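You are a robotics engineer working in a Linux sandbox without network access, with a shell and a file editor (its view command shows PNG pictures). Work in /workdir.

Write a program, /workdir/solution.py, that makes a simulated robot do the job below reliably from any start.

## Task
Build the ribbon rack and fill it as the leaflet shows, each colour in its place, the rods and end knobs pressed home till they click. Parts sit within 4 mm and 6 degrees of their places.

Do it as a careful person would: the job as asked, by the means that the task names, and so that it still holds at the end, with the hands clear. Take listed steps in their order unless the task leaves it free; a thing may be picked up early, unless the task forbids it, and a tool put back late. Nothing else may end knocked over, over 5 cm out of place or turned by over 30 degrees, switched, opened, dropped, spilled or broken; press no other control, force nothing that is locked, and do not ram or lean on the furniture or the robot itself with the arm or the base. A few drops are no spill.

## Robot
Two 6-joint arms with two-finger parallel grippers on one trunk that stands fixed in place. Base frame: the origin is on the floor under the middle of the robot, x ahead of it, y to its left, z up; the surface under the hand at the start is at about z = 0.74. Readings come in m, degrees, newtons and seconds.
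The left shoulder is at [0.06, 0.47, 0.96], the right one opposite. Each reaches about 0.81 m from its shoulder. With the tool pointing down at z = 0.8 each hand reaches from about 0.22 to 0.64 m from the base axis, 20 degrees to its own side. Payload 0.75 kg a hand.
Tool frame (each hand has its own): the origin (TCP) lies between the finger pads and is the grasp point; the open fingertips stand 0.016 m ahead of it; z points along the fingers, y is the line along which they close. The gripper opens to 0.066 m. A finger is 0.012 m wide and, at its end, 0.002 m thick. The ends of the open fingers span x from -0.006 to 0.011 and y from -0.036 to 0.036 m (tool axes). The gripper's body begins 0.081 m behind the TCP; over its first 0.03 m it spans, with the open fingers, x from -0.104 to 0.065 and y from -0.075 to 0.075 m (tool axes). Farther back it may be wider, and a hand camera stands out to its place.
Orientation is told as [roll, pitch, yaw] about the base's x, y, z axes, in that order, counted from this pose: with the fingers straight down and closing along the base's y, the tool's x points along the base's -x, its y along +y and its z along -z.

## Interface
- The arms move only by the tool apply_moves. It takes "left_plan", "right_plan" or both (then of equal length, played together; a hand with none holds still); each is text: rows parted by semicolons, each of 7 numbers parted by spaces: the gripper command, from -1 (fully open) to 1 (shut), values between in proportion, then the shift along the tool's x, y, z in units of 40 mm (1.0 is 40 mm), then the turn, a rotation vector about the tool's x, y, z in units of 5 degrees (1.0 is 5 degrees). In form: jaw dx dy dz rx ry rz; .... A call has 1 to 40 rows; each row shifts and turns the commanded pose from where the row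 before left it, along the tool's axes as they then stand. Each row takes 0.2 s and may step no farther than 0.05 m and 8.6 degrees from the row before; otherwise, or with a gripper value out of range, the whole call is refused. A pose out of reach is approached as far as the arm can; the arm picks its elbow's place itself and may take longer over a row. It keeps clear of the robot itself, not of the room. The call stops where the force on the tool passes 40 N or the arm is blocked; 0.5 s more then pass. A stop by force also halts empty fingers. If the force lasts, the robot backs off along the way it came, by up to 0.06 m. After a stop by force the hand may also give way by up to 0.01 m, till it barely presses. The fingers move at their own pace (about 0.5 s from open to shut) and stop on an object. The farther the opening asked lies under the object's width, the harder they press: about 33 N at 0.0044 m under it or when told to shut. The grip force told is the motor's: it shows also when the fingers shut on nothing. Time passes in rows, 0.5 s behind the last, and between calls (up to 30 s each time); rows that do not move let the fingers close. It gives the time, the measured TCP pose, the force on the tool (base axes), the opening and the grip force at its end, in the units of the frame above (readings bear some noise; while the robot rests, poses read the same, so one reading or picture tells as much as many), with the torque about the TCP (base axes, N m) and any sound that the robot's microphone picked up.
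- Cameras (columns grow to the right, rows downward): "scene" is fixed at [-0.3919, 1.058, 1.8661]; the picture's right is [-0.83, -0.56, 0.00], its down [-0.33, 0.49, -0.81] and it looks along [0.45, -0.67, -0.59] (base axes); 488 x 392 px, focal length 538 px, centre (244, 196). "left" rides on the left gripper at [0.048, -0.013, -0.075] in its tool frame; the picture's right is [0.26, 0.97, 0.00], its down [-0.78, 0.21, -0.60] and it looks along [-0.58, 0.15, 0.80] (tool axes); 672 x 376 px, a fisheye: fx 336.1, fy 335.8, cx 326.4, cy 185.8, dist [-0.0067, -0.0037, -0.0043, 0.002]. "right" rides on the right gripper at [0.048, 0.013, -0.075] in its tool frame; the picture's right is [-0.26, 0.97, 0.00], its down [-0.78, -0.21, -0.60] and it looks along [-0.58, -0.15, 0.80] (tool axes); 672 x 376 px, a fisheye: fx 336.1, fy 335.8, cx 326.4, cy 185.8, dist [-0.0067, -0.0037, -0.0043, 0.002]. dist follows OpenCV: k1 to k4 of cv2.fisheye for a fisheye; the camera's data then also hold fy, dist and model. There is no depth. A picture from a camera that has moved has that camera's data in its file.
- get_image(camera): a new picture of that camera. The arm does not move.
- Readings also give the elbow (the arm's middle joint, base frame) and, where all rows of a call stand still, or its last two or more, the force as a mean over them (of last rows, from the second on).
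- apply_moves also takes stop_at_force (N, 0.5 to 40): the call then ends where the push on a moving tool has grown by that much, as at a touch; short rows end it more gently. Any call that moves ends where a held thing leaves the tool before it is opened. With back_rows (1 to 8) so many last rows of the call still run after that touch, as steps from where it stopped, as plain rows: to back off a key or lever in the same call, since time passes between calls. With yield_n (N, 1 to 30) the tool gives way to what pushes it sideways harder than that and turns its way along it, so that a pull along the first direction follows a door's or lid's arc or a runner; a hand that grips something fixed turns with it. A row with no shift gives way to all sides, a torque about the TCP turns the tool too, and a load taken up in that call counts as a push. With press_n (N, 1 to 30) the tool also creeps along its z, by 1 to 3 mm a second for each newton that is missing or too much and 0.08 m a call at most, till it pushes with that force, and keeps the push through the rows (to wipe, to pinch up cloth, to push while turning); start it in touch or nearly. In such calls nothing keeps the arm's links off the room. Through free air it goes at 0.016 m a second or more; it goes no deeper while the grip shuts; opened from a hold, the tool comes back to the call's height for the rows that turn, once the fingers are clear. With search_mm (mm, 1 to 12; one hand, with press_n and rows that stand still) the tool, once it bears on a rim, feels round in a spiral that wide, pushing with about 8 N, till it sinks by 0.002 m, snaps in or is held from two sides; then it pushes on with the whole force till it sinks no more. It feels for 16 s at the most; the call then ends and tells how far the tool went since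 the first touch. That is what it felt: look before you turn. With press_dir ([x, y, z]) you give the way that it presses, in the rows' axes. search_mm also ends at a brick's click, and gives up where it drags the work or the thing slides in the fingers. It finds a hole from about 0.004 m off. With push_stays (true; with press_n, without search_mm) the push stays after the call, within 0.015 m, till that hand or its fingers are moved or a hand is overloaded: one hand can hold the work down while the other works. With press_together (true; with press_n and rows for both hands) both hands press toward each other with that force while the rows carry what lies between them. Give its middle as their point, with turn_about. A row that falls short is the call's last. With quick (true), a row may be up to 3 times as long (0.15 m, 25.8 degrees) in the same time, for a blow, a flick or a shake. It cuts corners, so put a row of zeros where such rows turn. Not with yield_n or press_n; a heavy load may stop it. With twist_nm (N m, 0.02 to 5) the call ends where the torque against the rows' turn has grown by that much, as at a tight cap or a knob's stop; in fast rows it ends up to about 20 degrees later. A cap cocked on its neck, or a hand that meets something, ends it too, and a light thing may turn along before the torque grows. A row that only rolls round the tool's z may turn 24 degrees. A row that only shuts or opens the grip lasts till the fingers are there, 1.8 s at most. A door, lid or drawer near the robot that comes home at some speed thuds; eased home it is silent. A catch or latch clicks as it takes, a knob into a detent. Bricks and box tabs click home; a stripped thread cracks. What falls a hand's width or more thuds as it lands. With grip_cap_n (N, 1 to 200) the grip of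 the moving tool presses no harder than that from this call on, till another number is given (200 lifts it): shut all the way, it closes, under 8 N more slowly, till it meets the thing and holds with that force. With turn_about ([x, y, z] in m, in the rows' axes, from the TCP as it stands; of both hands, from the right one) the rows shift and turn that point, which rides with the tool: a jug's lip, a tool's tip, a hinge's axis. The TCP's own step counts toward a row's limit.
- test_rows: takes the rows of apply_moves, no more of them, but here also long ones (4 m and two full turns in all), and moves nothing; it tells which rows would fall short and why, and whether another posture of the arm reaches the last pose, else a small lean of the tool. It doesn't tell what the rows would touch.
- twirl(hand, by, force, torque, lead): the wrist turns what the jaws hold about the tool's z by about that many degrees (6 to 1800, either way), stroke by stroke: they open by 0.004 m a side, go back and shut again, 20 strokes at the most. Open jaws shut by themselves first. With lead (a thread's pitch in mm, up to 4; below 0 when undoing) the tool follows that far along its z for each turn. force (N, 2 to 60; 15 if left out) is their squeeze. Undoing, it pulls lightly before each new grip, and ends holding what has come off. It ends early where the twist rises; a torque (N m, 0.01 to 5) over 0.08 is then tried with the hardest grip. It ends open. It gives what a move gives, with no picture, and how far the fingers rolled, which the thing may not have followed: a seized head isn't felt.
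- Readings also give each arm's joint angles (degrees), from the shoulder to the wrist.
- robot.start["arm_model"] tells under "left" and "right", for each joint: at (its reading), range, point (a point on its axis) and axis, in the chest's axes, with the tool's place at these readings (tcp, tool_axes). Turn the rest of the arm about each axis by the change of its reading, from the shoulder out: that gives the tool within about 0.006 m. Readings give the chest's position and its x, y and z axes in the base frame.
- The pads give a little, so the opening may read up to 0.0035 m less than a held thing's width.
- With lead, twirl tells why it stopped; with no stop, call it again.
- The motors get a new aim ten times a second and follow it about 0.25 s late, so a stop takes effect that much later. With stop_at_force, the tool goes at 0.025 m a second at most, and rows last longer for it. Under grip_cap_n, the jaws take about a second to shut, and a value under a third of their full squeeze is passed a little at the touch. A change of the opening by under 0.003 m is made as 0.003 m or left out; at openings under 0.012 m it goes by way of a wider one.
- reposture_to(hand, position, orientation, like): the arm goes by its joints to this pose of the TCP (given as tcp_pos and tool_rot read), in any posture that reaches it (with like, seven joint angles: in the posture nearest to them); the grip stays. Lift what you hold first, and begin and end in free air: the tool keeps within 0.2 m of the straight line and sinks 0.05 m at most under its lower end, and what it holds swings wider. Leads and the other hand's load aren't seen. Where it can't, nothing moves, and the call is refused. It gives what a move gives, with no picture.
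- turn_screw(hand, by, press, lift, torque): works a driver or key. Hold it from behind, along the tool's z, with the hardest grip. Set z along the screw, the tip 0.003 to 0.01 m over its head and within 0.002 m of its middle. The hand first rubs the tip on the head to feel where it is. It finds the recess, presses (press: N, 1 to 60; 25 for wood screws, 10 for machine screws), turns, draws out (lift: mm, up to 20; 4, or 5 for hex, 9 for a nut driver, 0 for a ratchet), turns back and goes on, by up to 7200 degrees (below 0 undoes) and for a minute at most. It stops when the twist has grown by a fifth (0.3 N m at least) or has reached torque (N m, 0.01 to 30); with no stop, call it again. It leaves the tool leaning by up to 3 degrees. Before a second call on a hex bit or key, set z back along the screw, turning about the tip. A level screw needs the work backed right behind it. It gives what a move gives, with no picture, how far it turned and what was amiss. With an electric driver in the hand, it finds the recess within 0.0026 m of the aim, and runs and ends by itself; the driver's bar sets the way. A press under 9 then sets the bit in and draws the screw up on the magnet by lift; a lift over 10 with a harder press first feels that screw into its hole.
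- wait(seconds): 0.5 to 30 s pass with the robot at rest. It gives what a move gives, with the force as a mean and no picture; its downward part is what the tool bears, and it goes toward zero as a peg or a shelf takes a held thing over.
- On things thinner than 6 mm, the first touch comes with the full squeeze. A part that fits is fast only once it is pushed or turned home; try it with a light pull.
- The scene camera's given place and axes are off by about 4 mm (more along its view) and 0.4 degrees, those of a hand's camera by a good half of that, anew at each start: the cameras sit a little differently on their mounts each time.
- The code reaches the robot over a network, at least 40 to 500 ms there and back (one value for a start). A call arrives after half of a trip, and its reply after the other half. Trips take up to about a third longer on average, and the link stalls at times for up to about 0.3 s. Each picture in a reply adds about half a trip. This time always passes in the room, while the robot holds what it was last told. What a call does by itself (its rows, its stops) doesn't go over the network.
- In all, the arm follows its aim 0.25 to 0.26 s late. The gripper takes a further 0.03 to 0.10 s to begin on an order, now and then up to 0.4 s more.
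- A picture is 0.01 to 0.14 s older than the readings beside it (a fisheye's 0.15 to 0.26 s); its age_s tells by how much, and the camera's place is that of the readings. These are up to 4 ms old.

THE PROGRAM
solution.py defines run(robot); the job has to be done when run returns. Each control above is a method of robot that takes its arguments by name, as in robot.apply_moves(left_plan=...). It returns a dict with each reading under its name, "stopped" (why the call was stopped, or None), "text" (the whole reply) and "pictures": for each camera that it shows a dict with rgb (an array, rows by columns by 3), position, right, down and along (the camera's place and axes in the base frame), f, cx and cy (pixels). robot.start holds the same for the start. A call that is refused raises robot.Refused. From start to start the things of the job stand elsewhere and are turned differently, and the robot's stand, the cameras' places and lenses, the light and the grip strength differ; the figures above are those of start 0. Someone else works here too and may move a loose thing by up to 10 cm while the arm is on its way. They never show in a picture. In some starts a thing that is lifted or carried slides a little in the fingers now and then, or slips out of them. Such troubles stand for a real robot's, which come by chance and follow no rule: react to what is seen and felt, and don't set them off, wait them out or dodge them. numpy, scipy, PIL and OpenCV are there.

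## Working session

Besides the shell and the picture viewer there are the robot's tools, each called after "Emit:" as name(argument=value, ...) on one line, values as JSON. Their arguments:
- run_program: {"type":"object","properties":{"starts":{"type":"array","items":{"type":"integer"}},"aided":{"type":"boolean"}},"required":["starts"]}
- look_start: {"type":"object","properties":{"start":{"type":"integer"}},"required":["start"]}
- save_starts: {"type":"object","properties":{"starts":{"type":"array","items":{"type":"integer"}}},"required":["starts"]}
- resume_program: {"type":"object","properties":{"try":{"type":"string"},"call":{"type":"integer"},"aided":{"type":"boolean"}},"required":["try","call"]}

Start 0 reads:
clock: 0.0
left_tcp_pos: [0.3515, 0.0431, 1.0078]
left_tool_rot: [0.7, 0.4, -0.1]
left_wrist_force: [0.0, -0.3, -0.1]
left_wrist_torque: [0.02, 0.04, 0.01]
left_finger_gap: 0.0661
left_grip_force: 0.0
left_joint angles: [55.7, 35.4, 0.0, 47.5, 0.0, 98.0, 55.6]
left_elbow: [0.1851, 0.2861, 1.1699]
right_tcp_pos: [0.3846, -0.3867, 0.9936]
right_tool_rot: [-0.2, 0.5, 0.1]
right_wrist_force: [-0.6, 0.6, 0.8]
right_wrist_torque: [-0.02, 0.0, -0.01]
right_finger_gap: 0.0661
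right_grip_force: 0.0
right_joint angles: [14.4, -2.7, 0.0, 106.0, -0.1, 77.3, 14.3]
right_elbow: [0.104, -0.459, 1.2618]
chest position: [0.0, 0.0001, 0.96]
chest axes: [[1.0, 0.0, 0.0], [0.0, 1.0, 0.0], [0.0, 0.0, 1.0]]
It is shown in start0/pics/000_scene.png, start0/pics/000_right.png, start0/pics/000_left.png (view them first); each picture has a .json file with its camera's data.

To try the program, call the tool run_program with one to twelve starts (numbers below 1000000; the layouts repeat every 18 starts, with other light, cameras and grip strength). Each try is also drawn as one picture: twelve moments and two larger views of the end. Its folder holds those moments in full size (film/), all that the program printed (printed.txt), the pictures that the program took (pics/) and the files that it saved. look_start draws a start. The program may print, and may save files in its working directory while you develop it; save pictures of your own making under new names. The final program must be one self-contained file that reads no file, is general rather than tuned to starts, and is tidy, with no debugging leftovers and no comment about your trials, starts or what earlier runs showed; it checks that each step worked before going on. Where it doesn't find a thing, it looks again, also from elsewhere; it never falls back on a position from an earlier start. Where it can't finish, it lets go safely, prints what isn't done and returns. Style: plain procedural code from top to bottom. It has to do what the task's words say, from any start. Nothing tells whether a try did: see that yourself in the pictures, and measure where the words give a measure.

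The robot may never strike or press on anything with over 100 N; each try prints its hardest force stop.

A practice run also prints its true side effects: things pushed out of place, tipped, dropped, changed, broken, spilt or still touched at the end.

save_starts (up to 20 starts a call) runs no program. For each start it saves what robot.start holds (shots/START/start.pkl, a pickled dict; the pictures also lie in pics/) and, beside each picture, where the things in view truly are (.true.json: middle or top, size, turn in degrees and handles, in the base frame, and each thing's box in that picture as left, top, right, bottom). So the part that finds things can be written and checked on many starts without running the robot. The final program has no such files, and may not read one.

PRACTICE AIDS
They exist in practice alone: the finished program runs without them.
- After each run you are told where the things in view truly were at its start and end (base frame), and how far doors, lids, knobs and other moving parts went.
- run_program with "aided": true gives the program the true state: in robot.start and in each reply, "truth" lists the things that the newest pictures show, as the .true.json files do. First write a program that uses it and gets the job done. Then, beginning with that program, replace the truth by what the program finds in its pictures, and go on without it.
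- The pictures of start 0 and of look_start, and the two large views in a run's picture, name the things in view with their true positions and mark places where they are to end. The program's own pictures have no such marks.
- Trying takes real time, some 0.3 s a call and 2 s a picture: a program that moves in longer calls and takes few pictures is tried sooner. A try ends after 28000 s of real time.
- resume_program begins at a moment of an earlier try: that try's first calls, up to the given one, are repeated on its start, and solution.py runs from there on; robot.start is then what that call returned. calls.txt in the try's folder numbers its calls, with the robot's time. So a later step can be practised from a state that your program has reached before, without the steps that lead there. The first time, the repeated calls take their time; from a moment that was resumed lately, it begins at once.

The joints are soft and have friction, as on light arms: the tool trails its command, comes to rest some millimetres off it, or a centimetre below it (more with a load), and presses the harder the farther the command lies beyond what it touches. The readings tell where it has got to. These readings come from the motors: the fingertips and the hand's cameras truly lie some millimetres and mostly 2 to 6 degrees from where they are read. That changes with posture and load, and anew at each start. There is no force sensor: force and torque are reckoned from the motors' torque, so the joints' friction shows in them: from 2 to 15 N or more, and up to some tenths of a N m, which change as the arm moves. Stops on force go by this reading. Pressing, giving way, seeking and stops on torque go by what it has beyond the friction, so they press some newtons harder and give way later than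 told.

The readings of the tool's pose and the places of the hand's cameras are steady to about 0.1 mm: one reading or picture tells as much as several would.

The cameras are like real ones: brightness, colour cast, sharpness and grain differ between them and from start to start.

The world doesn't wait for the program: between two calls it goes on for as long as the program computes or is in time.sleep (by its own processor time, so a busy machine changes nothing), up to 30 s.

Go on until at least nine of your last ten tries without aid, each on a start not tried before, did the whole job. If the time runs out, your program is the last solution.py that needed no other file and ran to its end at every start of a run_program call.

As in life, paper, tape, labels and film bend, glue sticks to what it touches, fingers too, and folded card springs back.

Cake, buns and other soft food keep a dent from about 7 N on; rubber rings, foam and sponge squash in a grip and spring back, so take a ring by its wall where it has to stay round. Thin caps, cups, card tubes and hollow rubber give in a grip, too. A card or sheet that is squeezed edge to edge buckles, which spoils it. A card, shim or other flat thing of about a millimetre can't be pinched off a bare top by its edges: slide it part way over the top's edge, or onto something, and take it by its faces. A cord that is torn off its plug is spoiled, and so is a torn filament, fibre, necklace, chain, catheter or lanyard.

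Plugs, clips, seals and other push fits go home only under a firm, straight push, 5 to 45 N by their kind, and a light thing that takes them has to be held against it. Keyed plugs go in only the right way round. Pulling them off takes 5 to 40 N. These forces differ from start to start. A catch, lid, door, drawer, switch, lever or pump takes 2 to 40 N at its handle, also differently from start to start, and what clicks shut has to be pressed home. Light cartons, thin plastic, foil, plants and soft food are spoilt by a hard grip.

```bash
cd /workdir; ls -laR . | head -50; nproc; free -g; python3 -c "import cv2, scipy, numpy; print(cv2.__version__, scipy.__version__, numpy.__version__)"; python3 --version
```

```text
.:
total 16
drwxr-xr-x  4 agent agent 4096 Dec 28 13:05 .
drwxr-xr-x 22 root  root  4096 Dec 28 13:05 ..
drwxr-xr-x  2 agent agent 4096 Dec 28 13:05 pics
drwxr-xr-x  3 agent agent 4096 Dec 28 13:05 start0

./pics:
total 8
drwxr-xr-x 2 agent agent 4096 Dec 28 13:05 .
drwxr-xr-x 4 agent agent 4096 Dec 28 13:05 ..

./start0:
total 12
drwxr-xr-x 3 agent agent 4096 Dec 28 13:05 .
drwxr-xr-x 4 agent agent 4096 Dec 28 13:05 ..
drwxr-xr-x 2 agent agent 4096 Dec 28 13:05 pics

./start0/pics:
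total 976
drwxr-xr-x 2 agent agent   4096 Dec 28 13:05 .
drwxr-xr-x 3 agent agent   4096 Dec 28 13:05 ..
-rw-r--r-- 1 agent agent    273 Jan  1  1970 000_left.json
-rw-r--r-- 1 agent agent 323483 Jan  1  1970 000_left.png
-rw-r--r-- 1 agent agent    277 Jan  1  1970 000_right.json
-rw-r--r-- 1 agent agent 390734 Jan  1  1970 000_right.png
-rw-r--r-- 1 agent agent    198 Jan  1  1970 000_scene.json
-rw-r--r-- 1 agent agent 260400 Jan  1  1970 000_scene.png
2
               total        used        free      shared  buff/cache   available
Mem:               3           0           3           0           0           3
Swap:              0           0           0
4.12.0 1.16.1 2.3.5
Python 3.13.15
```

View /workdir/start0/pics/000_scene.png

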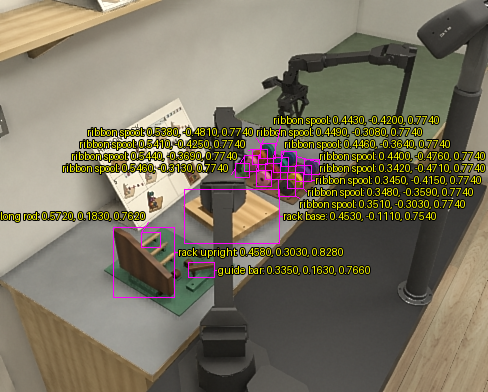

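View /workdir/start0/pics/000_right.png

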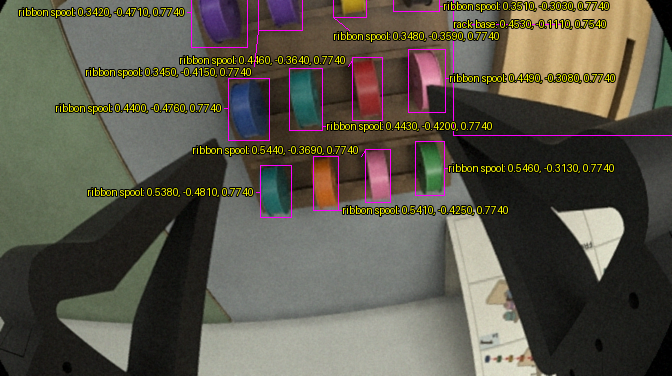

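View /workdir/start0/pics/000_left.png

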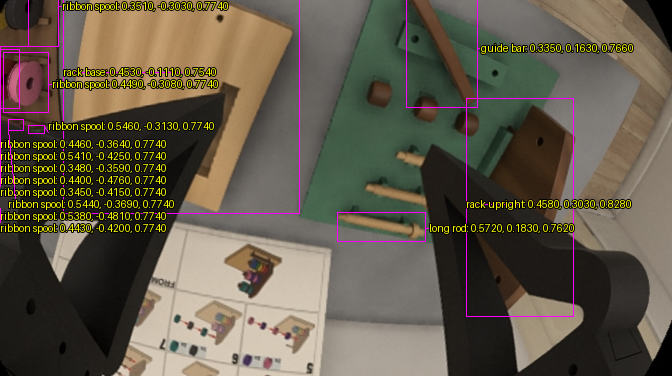

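Emit:
save_starts(starts=[0,1,2,3,4,5,6,7,8,9,10,11,12,13,14,15,16,17])

```text
shots/0: start.pkl, pics/000_scene.true.json, pics/000_right.true.json, pics/000_left.true.json
shots/1: start.pkl, pics/000_scene.true.json, pics/000_right.true.json, pics/000_left.true.json
shots/2: start.pkl, pics/000_scene.true.json, pics/000_right.true.json, pics/000_left.true.json
shots/3: start.pkl, pics/000_scene.true.json, pics/000_right.true.json, pics/000_left.true.json
shots/4: start.pkl, pics/000_scene.true.json, pics/000_right.true.json, pics/000_left.true.json
shots/5: start.pkl, pics/000_scene.true.json, pics/000_right.true.json, pics/000_left.true.json
shots/6: start.pkl, pics/000_scene.true.json, pics/000_right.true.json, pics/000_left.true.json
shots/7: start.pkl, pics/000_scene.true.json, pics/000_right.true.json, pics/000_left.true.json
shots/8: start.pkl, pics/000_scene.true.json, pics/000_right.true.json, pics/000_left.true.json
shots/9: start.pkl, pics/000_scene.true.json, pics/000_right.true.json, pics/000_left.true.json
shots/10: start.pkl, pics/000_scene.true.json, pics/000_right.true.json, pics/000_left.true.json
shots/11: start.pkl, pics/000_scene.true.json, pics/000_right.true.json, pics/000_left.true.json
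shots/12: start.pkl, pics/000_scene.true.json, pics/000_right.true.json, pics/000_left.true.json
shots/13: start.pkl, pics/000_scene.true.json, pics/000_right.true.json, pics/000_left.true.json
shots/14: start.pkl, pics/000_scene.true.json, pics/000_right.true.json, pics/000_left.true.json
shots/15: start.pkl, pics/000_scene.true.json, pics/000_right.true.json, pics/000_left.true.json
shots/16: start.pkl, pics/000_scene.true.json, pics/000_right.true.json, pics/000_left.true.json
shots/17: start.pkl, pics/000_scene.true.json, pics/000_right.true.json, pics/000_left.true.json
```

```bash
cd /workdir; cat start0/pics/*.json; echo; find . -type f | head -40
```

```text
{"position": [0.3046, 0.0292, 1.0817], "right": [-0.255, 0.9668, 0.0137], "down": [0.7802, 0.1974, 0.5936], "along": [0.5711, 0.162, -0.8047], "f": 336.1, "cx": 326.4, "cy": 185.8, "fy": 335.8, "dist": [-0.0067, -0.0037, -0.0043, 0.002], "model": "fisheye", "age_s": 0.248}{"position": [0.3377, -0.3746, 1.0695], "right": [0.2534, 0.9674, -0.0061], "down": [0.7816, -0.201, 0.5906], "along": [0.5701, -0.1544, -0.8069], "f": 336.1, "cx": 326.4, "cy": 185.8, "fy": 335.8, "dist": [-0.0067, -0.0037, -0.0043, 0.002], "model": "fisheye", "age_s": 0.193}{"position": [-0.3919, 1.058, 1.8661], "right": [-0.8268, -0.5624, 0.0], "down": [-0.331, 0.4866, -0.8085], "along": [0.4547, -0.6685, -0.5885], "f": 538.5, "cx": 244.0, "cy": 196.0, "age_s": 0.021}
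./shots/3/start.pkl
./shots/3/pics/000_scene.png
./shots/3/pics/000_left.json
./shots/3/pics/000_left.png
./shots/3/pics/000_scene.json
./shots/3/pics/000_scene.true.json
./shots/3/pics/000_right.true.json
./shots/3/pics/000_right.png
./shots/3/pics/000_left.true.json
./shots/3/pics/000_right.json
./shots/8/start.pkl
./shots/8/pics/000_scene.png
./shots/8/pics/000_left.json
./shots/8/pics/000_left.png
./shots/8/pics/000_scene.json
./shots/8/pics/000_scene.true.json
./shots/8/pics/000_right.true.json
./shots/8/pics/000_right.png
./shots/8/pics/000_left.true.json
./shots/8/pics/000_right.json
./shots/5/start.pkl
./shots/5/pics/000_scene.png
./shots/5/pics/000_left.json
./shots/5/pics/000_left.png
./shots/5/pics/000_scene.json
./shots/5/pics/000_scene.true.json
./shots/5/pics/000_right.true.json
./shots/5/pics/000_right.png
./shots/5/pics/000_left.true.json
./shots/5/pics/000_right.json
./shots/17/start.pkl
./shots/17/pics/000_scene.png
./shots/17/pics/000_left.json
./shots/17/pics/000_left.png
./shots/17/pics/000_scene.json
./shots/17/pics/000_scene.true.json
./shots/17/pics/000_right.true.json
./shots/17/pics/000_right.png
./shots/17/pics/000_left.true.json
./shots/17/pics/000_right.json
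```

```bash
cd /workdir; cat shots/0/pics/000_scene.true.json | head -c 5000; echo; echo; cat shots/0/pics/000_left.true.json | head -c 3000; python3 -c "
import pickle
d=pickle.load(open('shots/0/start.pkl','rb'))
for k,v in d.items():
    if k=='pictures':
        for c,p in v.items(): print(c,{a:(b if a!='rgb' else b.shape) for a,b in p.items()})
    else: print(k,':',v)
"
```

```text
{"time_s": 0.0, "things": [{"name": "rack base", "centre": [0.453, -0.111, 0.754], "size": [0.22, 0.24, 0.028], "yaw": -103.0, "tilt": 0, "foot_top_z": [0.74, 0.768], "box": [184, 189, 279, 243]}, {"name": "rack upright", "centre": [0.458, 0.303, 0.828], "size": [0.2, 0.164, 0.018], "yaw": -3.0, "tilt": 90, "foot_top_z": [0.746, 0.91], "box": [113, 227, 174, 297]}, {"name": "ribbon spool", "centre": [0.446, -0.364, 0.774], "size": [0.056, 0.056, 0.018], "yaw": -3.0, "tilt": 90, "foot_top_z": [0.746, 0.802], "box": [265, 163, 280, 179]}, {"name": "ribbon spool", "centre": [0.541, -0.425, 0.774], "size": [0.056, 0.056, 0.018], "yaw": -3.0, "tilt": 90, "foot_top_z": [0.746, 0.802], "box": [252, 149, 267, 164]}, {"name": "ribbon spool", "centre": [0.348, -0.359, 0.774], "size": [0.056, 0.056, 0.018], "yaw": -3.0, "tilt": 90, "foot_top_z": [0.746, 0.802], "box": [287, 172, 303, 188]}, {"name": "ribbon spool", "centre": [0.546, -0.313, 0.774], "size": [0.056, 0.056, 0.018], "yaw": -3.0, "tilt": 90, "foot_top_z": [0.746, 0.802], "box": [235, 163, 249, 177]}, {"name": "ribbon spool", "centre": [0.44, -0.476, 0.774], "size": [0.056, 0.056, 0.018], "yaw": -3.0, "tilt": 90, "foot_top_z": [0.746, 0.802], "box": [281, 151, 296, 166]}, {"name": "ribbon spool", "centre": [0.345, -0.415, 0.774], "size": [0.056, 0.056, 0.018], "yaw": -3.0, "tilt": 90, "foot_top_z": [0.746, 0.802], "box": [295, 165, 311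, 181]}, {"name": "ribbon spool", "centre": [0.544, -0.369, 0.774], "size": [0.056, 0.056, 0.018], "yaw": -3.0, "tilt": 90, "foot_top_z": [0.746, 0.802], "box": [244, 155, 258, 171]}, {"name": "ribbon spool", "centre": [0.342, -0.471, 0.774], "size": [0.056, 0.056, 0.018], "yaw": -3.0, "tilt": 90, "foot_top_z": [0.746, 0.802], "box": [304, 159, 319, 174]}, {"name": "ribbon spool", "centre": [0.449, -0.308, 0.774], "size": [0.056, 0.056, 0.018], "yaw": -3.0, "tilt": 90, "foot_top_z": [0.746, 0.802], "box": [256, 170, 271, 186]}, {"name": "ribbon spool", "centre": [0.538, -0.481, 0.774], "size": [0.056, 0.056, 0.018], "yaw": -3.0, "tilt": 90, "foot_top_z": [0.746, 0.802], "box": [260, 143, 275, 158]}, {"name": "ribbon spool", "centre": [0.351, -0.303, 0.774], "size": [0.056, 0.056, 0.018], "yaw": -3.0, "tilt": 90, "foot_top_z": [0.746, 0.802], "box": [278, 179, 295, 196]}, {"name": "ribbon spool", "centre": [0.443, -0.42, 0.774], "size": [0.056, 0.056, 0.018], "yaw": -3.0, "tilt": 90, "foot_top_z": [0.746, 0.802], "box": [273, 157, 288, 172]}, {"name": "guide bar", "centre": [0.335, 0.163, 0.766], "size": [0.128, 0.014, 0.04], "yaw": -132.0, "tilt": 0, "foot_top_z": [0.746, 0.786], "box": [188, 262, 214, 277]}, {"name": "long rod", "centre": [0.572, 0.183, 0.762], "size": [0.022, 0.022, 0.124], "yaw": -3.0, "tilt": 90, "foot_top_z": [0.75, 0.774], "box": [141, 232, 160, 247]}]}

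{"time_s": 0.0, "things": [{"name": "rack base", "centre": [0.453, -0.111, 0.754], "size": [0.22, 0.24, 0.028], "yaw": -103.0, "tilt": 0, "foot_top_z": [0.74, 0.768], "box": [63, -71, 299, 213]}, {"name": "rack upright", "centre": [0.458, 0.303, 0.828], "size": [0.2, 0.164, 0.018], "yaw": -3.0, "tilt": 90, "foot_top_z": [0.746, 0.91], "box": [466, 98, 573, 316]}, {"name": "ribbon spool", "centre": [0.446, -0.364, 0.774], "size": [0.056, 0.056, 0.018], "yaw": -3.0, "tilt": 90, "foot_top_z": [0.746, 0.802], "box": [-21, 49, 19, 108]}, {"name": "ribbon spool", "centre": [0.541, -0.425, 0.774], "size": [0.056, 0.056, 0.018], "yaw": -3.0, "tilt": 90, "foot_top_z": [0.746, 0.802], "box": [-18, 114, -4, 122]}, {"name": "ribbon spool", "centre": [0.348, -0.359, 0.774], "size": [0.056, 0.056, 0.018], "yaw": -3.0, "tilt": 90, "foot_top_z": [0.746, 0.802], "box": [-30, -34, 28, 46]}, {"name": "ribbon spool", "centre": [0.546, -0.313, 0.774], "size": [0.056, 0.056, 0.018], "yaw": -3.0, "tilt": 90, "foot_top_z": [0.746, 0.802], "box": [28, 125, 44, 133]}, {"name": "ribbon spool", "centre": [0.44, -0.476, 0.774], "size": [0.056, 0.056, 0.018], "yaw": -3.0, "tilt": 90, "foot_top_z": [0.746, 0.802], "box": [-40, 51, -25, 95]}, {"name": "ribbon spool", "centre": [0.345, -0.415, 0.774], "size": [0.056, 0.056, 0.018], "yaw": -3.0, "tilt": 90, "foot_top_z": [0.746, 0.802], "box": [-26, -17, -1, 33]}, {"name": "ribbon spool", "centre": [0.544, -0.369, 0.774], "size": [0.056, 0.056, 0.018], "yaw": -3.0, "tilt": 90, "foot_top_z": [0.746, 0.802], "box": [8, 119, 23, 130]}, {"name": "ribbon spool", "centre": [0.342, -0.471, 0.774], "size": [0.056, 0.056, 0.018], "yaw": -3.0, "tilt": 90, "foot_top_z": [0.746, 0.802]}, {"name": "ribbon spool", "centre": [0.449, -0.308, 0.774], "size": [0.056, 0.056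, 0.018], "yaw": -3.0, "tilt": 90, "foot_top_z": [0.746, 0.802], "box": [3, 52, 48, 112]}, {"name": "ribbon spool", "centre": [0.538, -0.481, 0.774], "size": [0.056, 0.056, 0.018], "yaw": -3.0, "tilt": 90, "foot_top_z": [0.746, 0.802], "box": [-43, 108, -15, 137]}, {"name": "ribbon spool", "centre": [0.351, -0.303, 0.774], "size": [0.056, 0.056, 0.018], "yaw": -3.0, "tilt": 90, "foot_top_z": [0.746, 0.802], "box": [-8, -36, 58, 46]}, {"name": "ribbon spool", "centre": [0.443, -0.42, 0.774], "size": [0.056, 0.056, 0.018], "yaw": -3.0, "tilt": 90, "foot_top_z": [0.746, 0.802], "box": [-41, 46, -4, 105]}, {"name": "guide bar", "centre": [0.335, 0.163, 0.766], "size": [0.128, 0.014, 0.04], "yaw": -132.0, "tilt": 0, "foot_top_z": [0.746, 0.786], "box": [406, -13, 477, 107]}, {"name": "long rod", "centre": [0.572, 0.183, 0.762], "size": [0.022, 0.022, 0.124], "yaw": -3.0, "tilt": 90, "foot_top_z": [0.75, 0.774], "box": [337, 212, 425, 241]}]}stopped : None
text : clock: 0.0
left_tcp_pos: [0.3515, 0.0431, 1.0078]
left_tool_rot: [0.7, 0.4, -0.1]
left_wrist_force: [0.0, -0.3, -0.1]
left_wrist_torque: [0.02, 0.04, 0.01]
left_finger_gap: 0.0661
left_grip_force: 0.0
left_joint angles: [55.7, 35.4, 0.0, 47.5, 0.0, 98.0, 55.6]
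left_elbow: [0.1851, 0.2861, 1.1699]
right_tcp_pos: [0.3846, -0.3867, 0.9936]
right_tool_rot: [-0.2, 0.5, 0.1]
right_wrist_force: [-0.6, 0.6, 0.8]
right_wrist_torque: [-0.02, 0.0, -0.01]
right_finger_gap: 0.0661
right_grip_force: 0.0
right_joint angles: [14.4, -2.7, 0.0, 106.0, -0.1, 77.3, 14.3]
right_elbow: [0.104, -0.459, 1.2618]
chest position: [0.0, 0.0001, 0.96]
chest axes: [[1.0, 0.0, 0.0], [0.0, 1.0, 0.0], [0.0, 0.0, 1.0]]
clock : 0.0
left_tcp_pos : [0.3515, 0.0431, 1.0078]
left_tool_rot : [0.7, 0.4, -0.1]
left_wrist_force : [0.0, -0.3, -0.1]
left_wrist_torque : [0.02, 0.04, 0.01]
left_finger_gap : 0.0661
left_grip_force : 0.0
left_joint angles : [55.7, 35.4, 0.0, 47.5, 0.0, 98.0, 55.6]
left_elbow : [0.1851, 0.2861, 1.1699]
right_tcp_pos : [0.3846, -0.3867, 0.9936]
right_tool_rot : [-0.2, 0.5, 0.1]
right_wrist_force : [-0.6, 0.6, 0.8]
right_wrist_torque : [-0.02, 0.0, -0.01]
right_finger_gap : 0.0661
right_grip_force : 0.0
right_joint angles : [14.4, -2.7, 0.0, 106.0, -0.1, 77.3, 14.3]
right_elbow : [0.104, -0.459, 1.2618]
chest position : [0.0, 0.0001, 0.96]
chest axes : [[1.0, 0.0, 0.0], [0.0, 1.0, 0.0], [0.0, 0.0, 1.0]]
scene {'position': array([-0.3919,  1.058 ,  1.8661]), 'right': array([-0.8268, -0.5624,  0.    ]), 'down': array([-0.331 ,  0.4866, -0.8085]), 'along': array([ 0.4547, -0.6685, -0.5885]), 'f': 538.5, 'cx': 244.0, 'cy': 196.0, 'age_s': 0.021, 'rgb': (392, 488, 3)}
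right {'position': array([ 0.3377, -0.3746,  1.0695]), 'right': array([ 0.2534,  0.9674, -0.0061]), 'down': array([ 0.7816, -0.201 ,  0.5906]), 'along': array([ 0.5701, -0.1544, -0.8069]), 'f': 336.1, 'cx': 326.4, 'cy': 185.8, 'fy': 335.8, 'dist': array([-0.0067, -0.0037, -0.0043,  0.002 ]), 'model': 'fisheye', 'age_s': 0.193, 'rgb': (376, 672, 3)}
left {'position': array([0.3046, 0.0292, 1.0817]), 'right': array([-0.255 ,  0.9668,  0.0137]), 'down': array([0.7802, 0.1974, 0.5936]), 'along': array([ 0.5711,  0.162 , -0.8047]), 'f': 336.1, 'cx': 326.4, 'cy': 185.8, 'fy': 335.8, 'dist': array([-0.0067, -0.0037, -0.0043,  0.002 ]), 'model': 'fisheye', 'age_s': 0.248, 'rgb': (376, 672, 3)}
arm_model : {'left': {'at': [55.68, 35.37, 0.0, 47.46, -0.03, 98.03, 55.56], 'range': [[-175.0, 175.0], [-104.0, 70.0], [0.0, 0.0], [2.0, 178.0], [-175.0, 175.0], [-105.0, 126.0], [-175.0, 175.0]], 'point': [[0.06, 0.47, -0.048], [0.06, 0.47, 0.0], [0.06, 0.47, 0.0], [0.1853, 0.2865, 0.2102], [0.2972, 0.1226, 0.2351], [0.3531, 0.0406, 0.2476], [0.3522, 0.042, 0.1429]], 'axis': [[0.0, 0.0, -1.0], [0.8259, 0.5638, 0.0], [0.0, 0.0, 0.0], [0.8259, 0.5638, 0.0], [-0.5594, 0.8195, -0.1249], [0.8259, 0.5638, 0.0004], [0.0081, -0.0127, 0.9999]], 'slides': [False, False, False, False, False, False, False], 'tcp': [0.3515, 0.0432, 0.0479], 'tool_axes': [[-1.0, 0.0013, 0.0073], [0.0013, 0.9999, 0.0127], [-0.0073, 0.0127, -0.9999]]}, 'right': {'at': [14.42, -2.69, 0.0, 105.99, -0.06, 77.31, 14.28], 'range': [[-175.0, 175.0], [-104.0, 70.0], [0.0, 0.0], [2.0, 178.0], [-175.0, 175.0], [-105.0, 126.0], [-175.0, 175.0]], 'point': [[0.06, -0.47, -0.0481], [0.06, -0.47, 0.0], [0.06, -0.47, 0.0], [0.104, -0.4587, 0.3025], [0.2925, -0.4102, 0.2565], [0.3867, -0.386, 0.2334], [0.3857, -0.3864, 0.1287]], 'axis':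 [[0.0, 0.0, 1.0], [-0.2491, 0.9685, 0.0], [0.0, 0.0, 0.0], [-0.2491, 0.9685, 0.0], [0.9425, 0.2424, -0.2301], [-0.2493, 0.9684, -0.0011], [-0.0101, -0.0037, -0.9999]], 'slides': [False, False, False, False, False, False, False], 'tcp': [0.3848, -0.3867, 0.0337], 'tool_axes': [[-1.0, -0.0019, 0.0093], [-0.0019, 1.0, -0.0037], [-0.0093, -0.0037, -1.0]]}}
```

Emit:
look_start(start=1)

```text
clock: 0.0
left_tcp_pos: [0.2822, 0.0683, 1.0757]
left_tool_rot: [0.7, 0.3, 0.0]
left_wrist_force: [0.0, 0.2, 0.1]
left_wrist_torque: [-0.03, -0.01, -0.01]
left_finger_gap: 0.066
left_grip_force: 0.1
left_joint angles: [61.1, 22.0, 0.0, 56.5, 0.0, 102.2, 61.0]
left_elbow: [0.141, 0.323, 1.2159]
right_tcp_pos: [0.3175, -0.1559, 1.0334]
right_tool_rot: [-0.5, 0.4, 0.0]
right_wrist_force: [1.0, -0.5, 0.1]
right_wrist_torque: [0.05, -0.01, 0.0]
right_finger_gap: 0.066
right_grip_force: 0.1
right_joint angles: [50.6, 9.6, 0.0, 82.9, 0.0, 88.2, 50.6]
right_elbow: [0.129, -0.3861, 1.2459]
chest position: [-0.0, 0.0, 0.9599]
chest axes: [[1.0, 0.0004, 0.0], [-0.0004, 1.0, 0.0], [0.0, 0.0, 1.0]]
pictures: runs/002_start1/pics/000_scene.png, runs/002_start1/pics/000_right.png, runs/002_start1/pics/000_left.png
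```

```bash
cd /workdir; mkdir -p w; cat > w/mont.py <<'E'
import sys, cv2, numpy as np
def mont(files,out,cols=3,scale=1.0):
    ims=[cv2.imread(f) if isinstance(f,str) else f for f in files]
    ims=[cv2.resize(i,None,fx=scale,fy=scale,interpolation=cv2.INTER_CUBIC if scale>1 else cv2.INTER_AREA) for i in ims]
    h=max(i.shape[0] for i in ims); w=max(i.shape[1] for i in ims)
    rows=(len(ims)+cols-1)//cols
    M=np.zeros((rows*h,cols*w,3),np.uint8)
    for k,i in enumerate(ims):
        M[(k//cols)*h:(k//cols)*h+i.shape[0],(k%cols)*w:(k%cols)*w+i.shape[1]]=i
    cv2.imwrite(out,M)
if __name__=='__main__':
    mont(sys.argv[4:],sys.argv[1],int(sys.argv[2]),float(sys.argv[3]))
E
python3 w/mont.py w/a.png 3 1.2 shots/{0,1,2,3,4,5,6,7,8}/pics/000_scene.png
python3 w/mont.py w/b.png 3 1.2 shots/{9,10,11,12,13,14,15,16,17}/pics/000_scene.png
python3 w/mont.py w/c.png 1 2.2 shots/0/pics/000_left.png shots/0/pics/000_right.png
```

```text
(no output)
```

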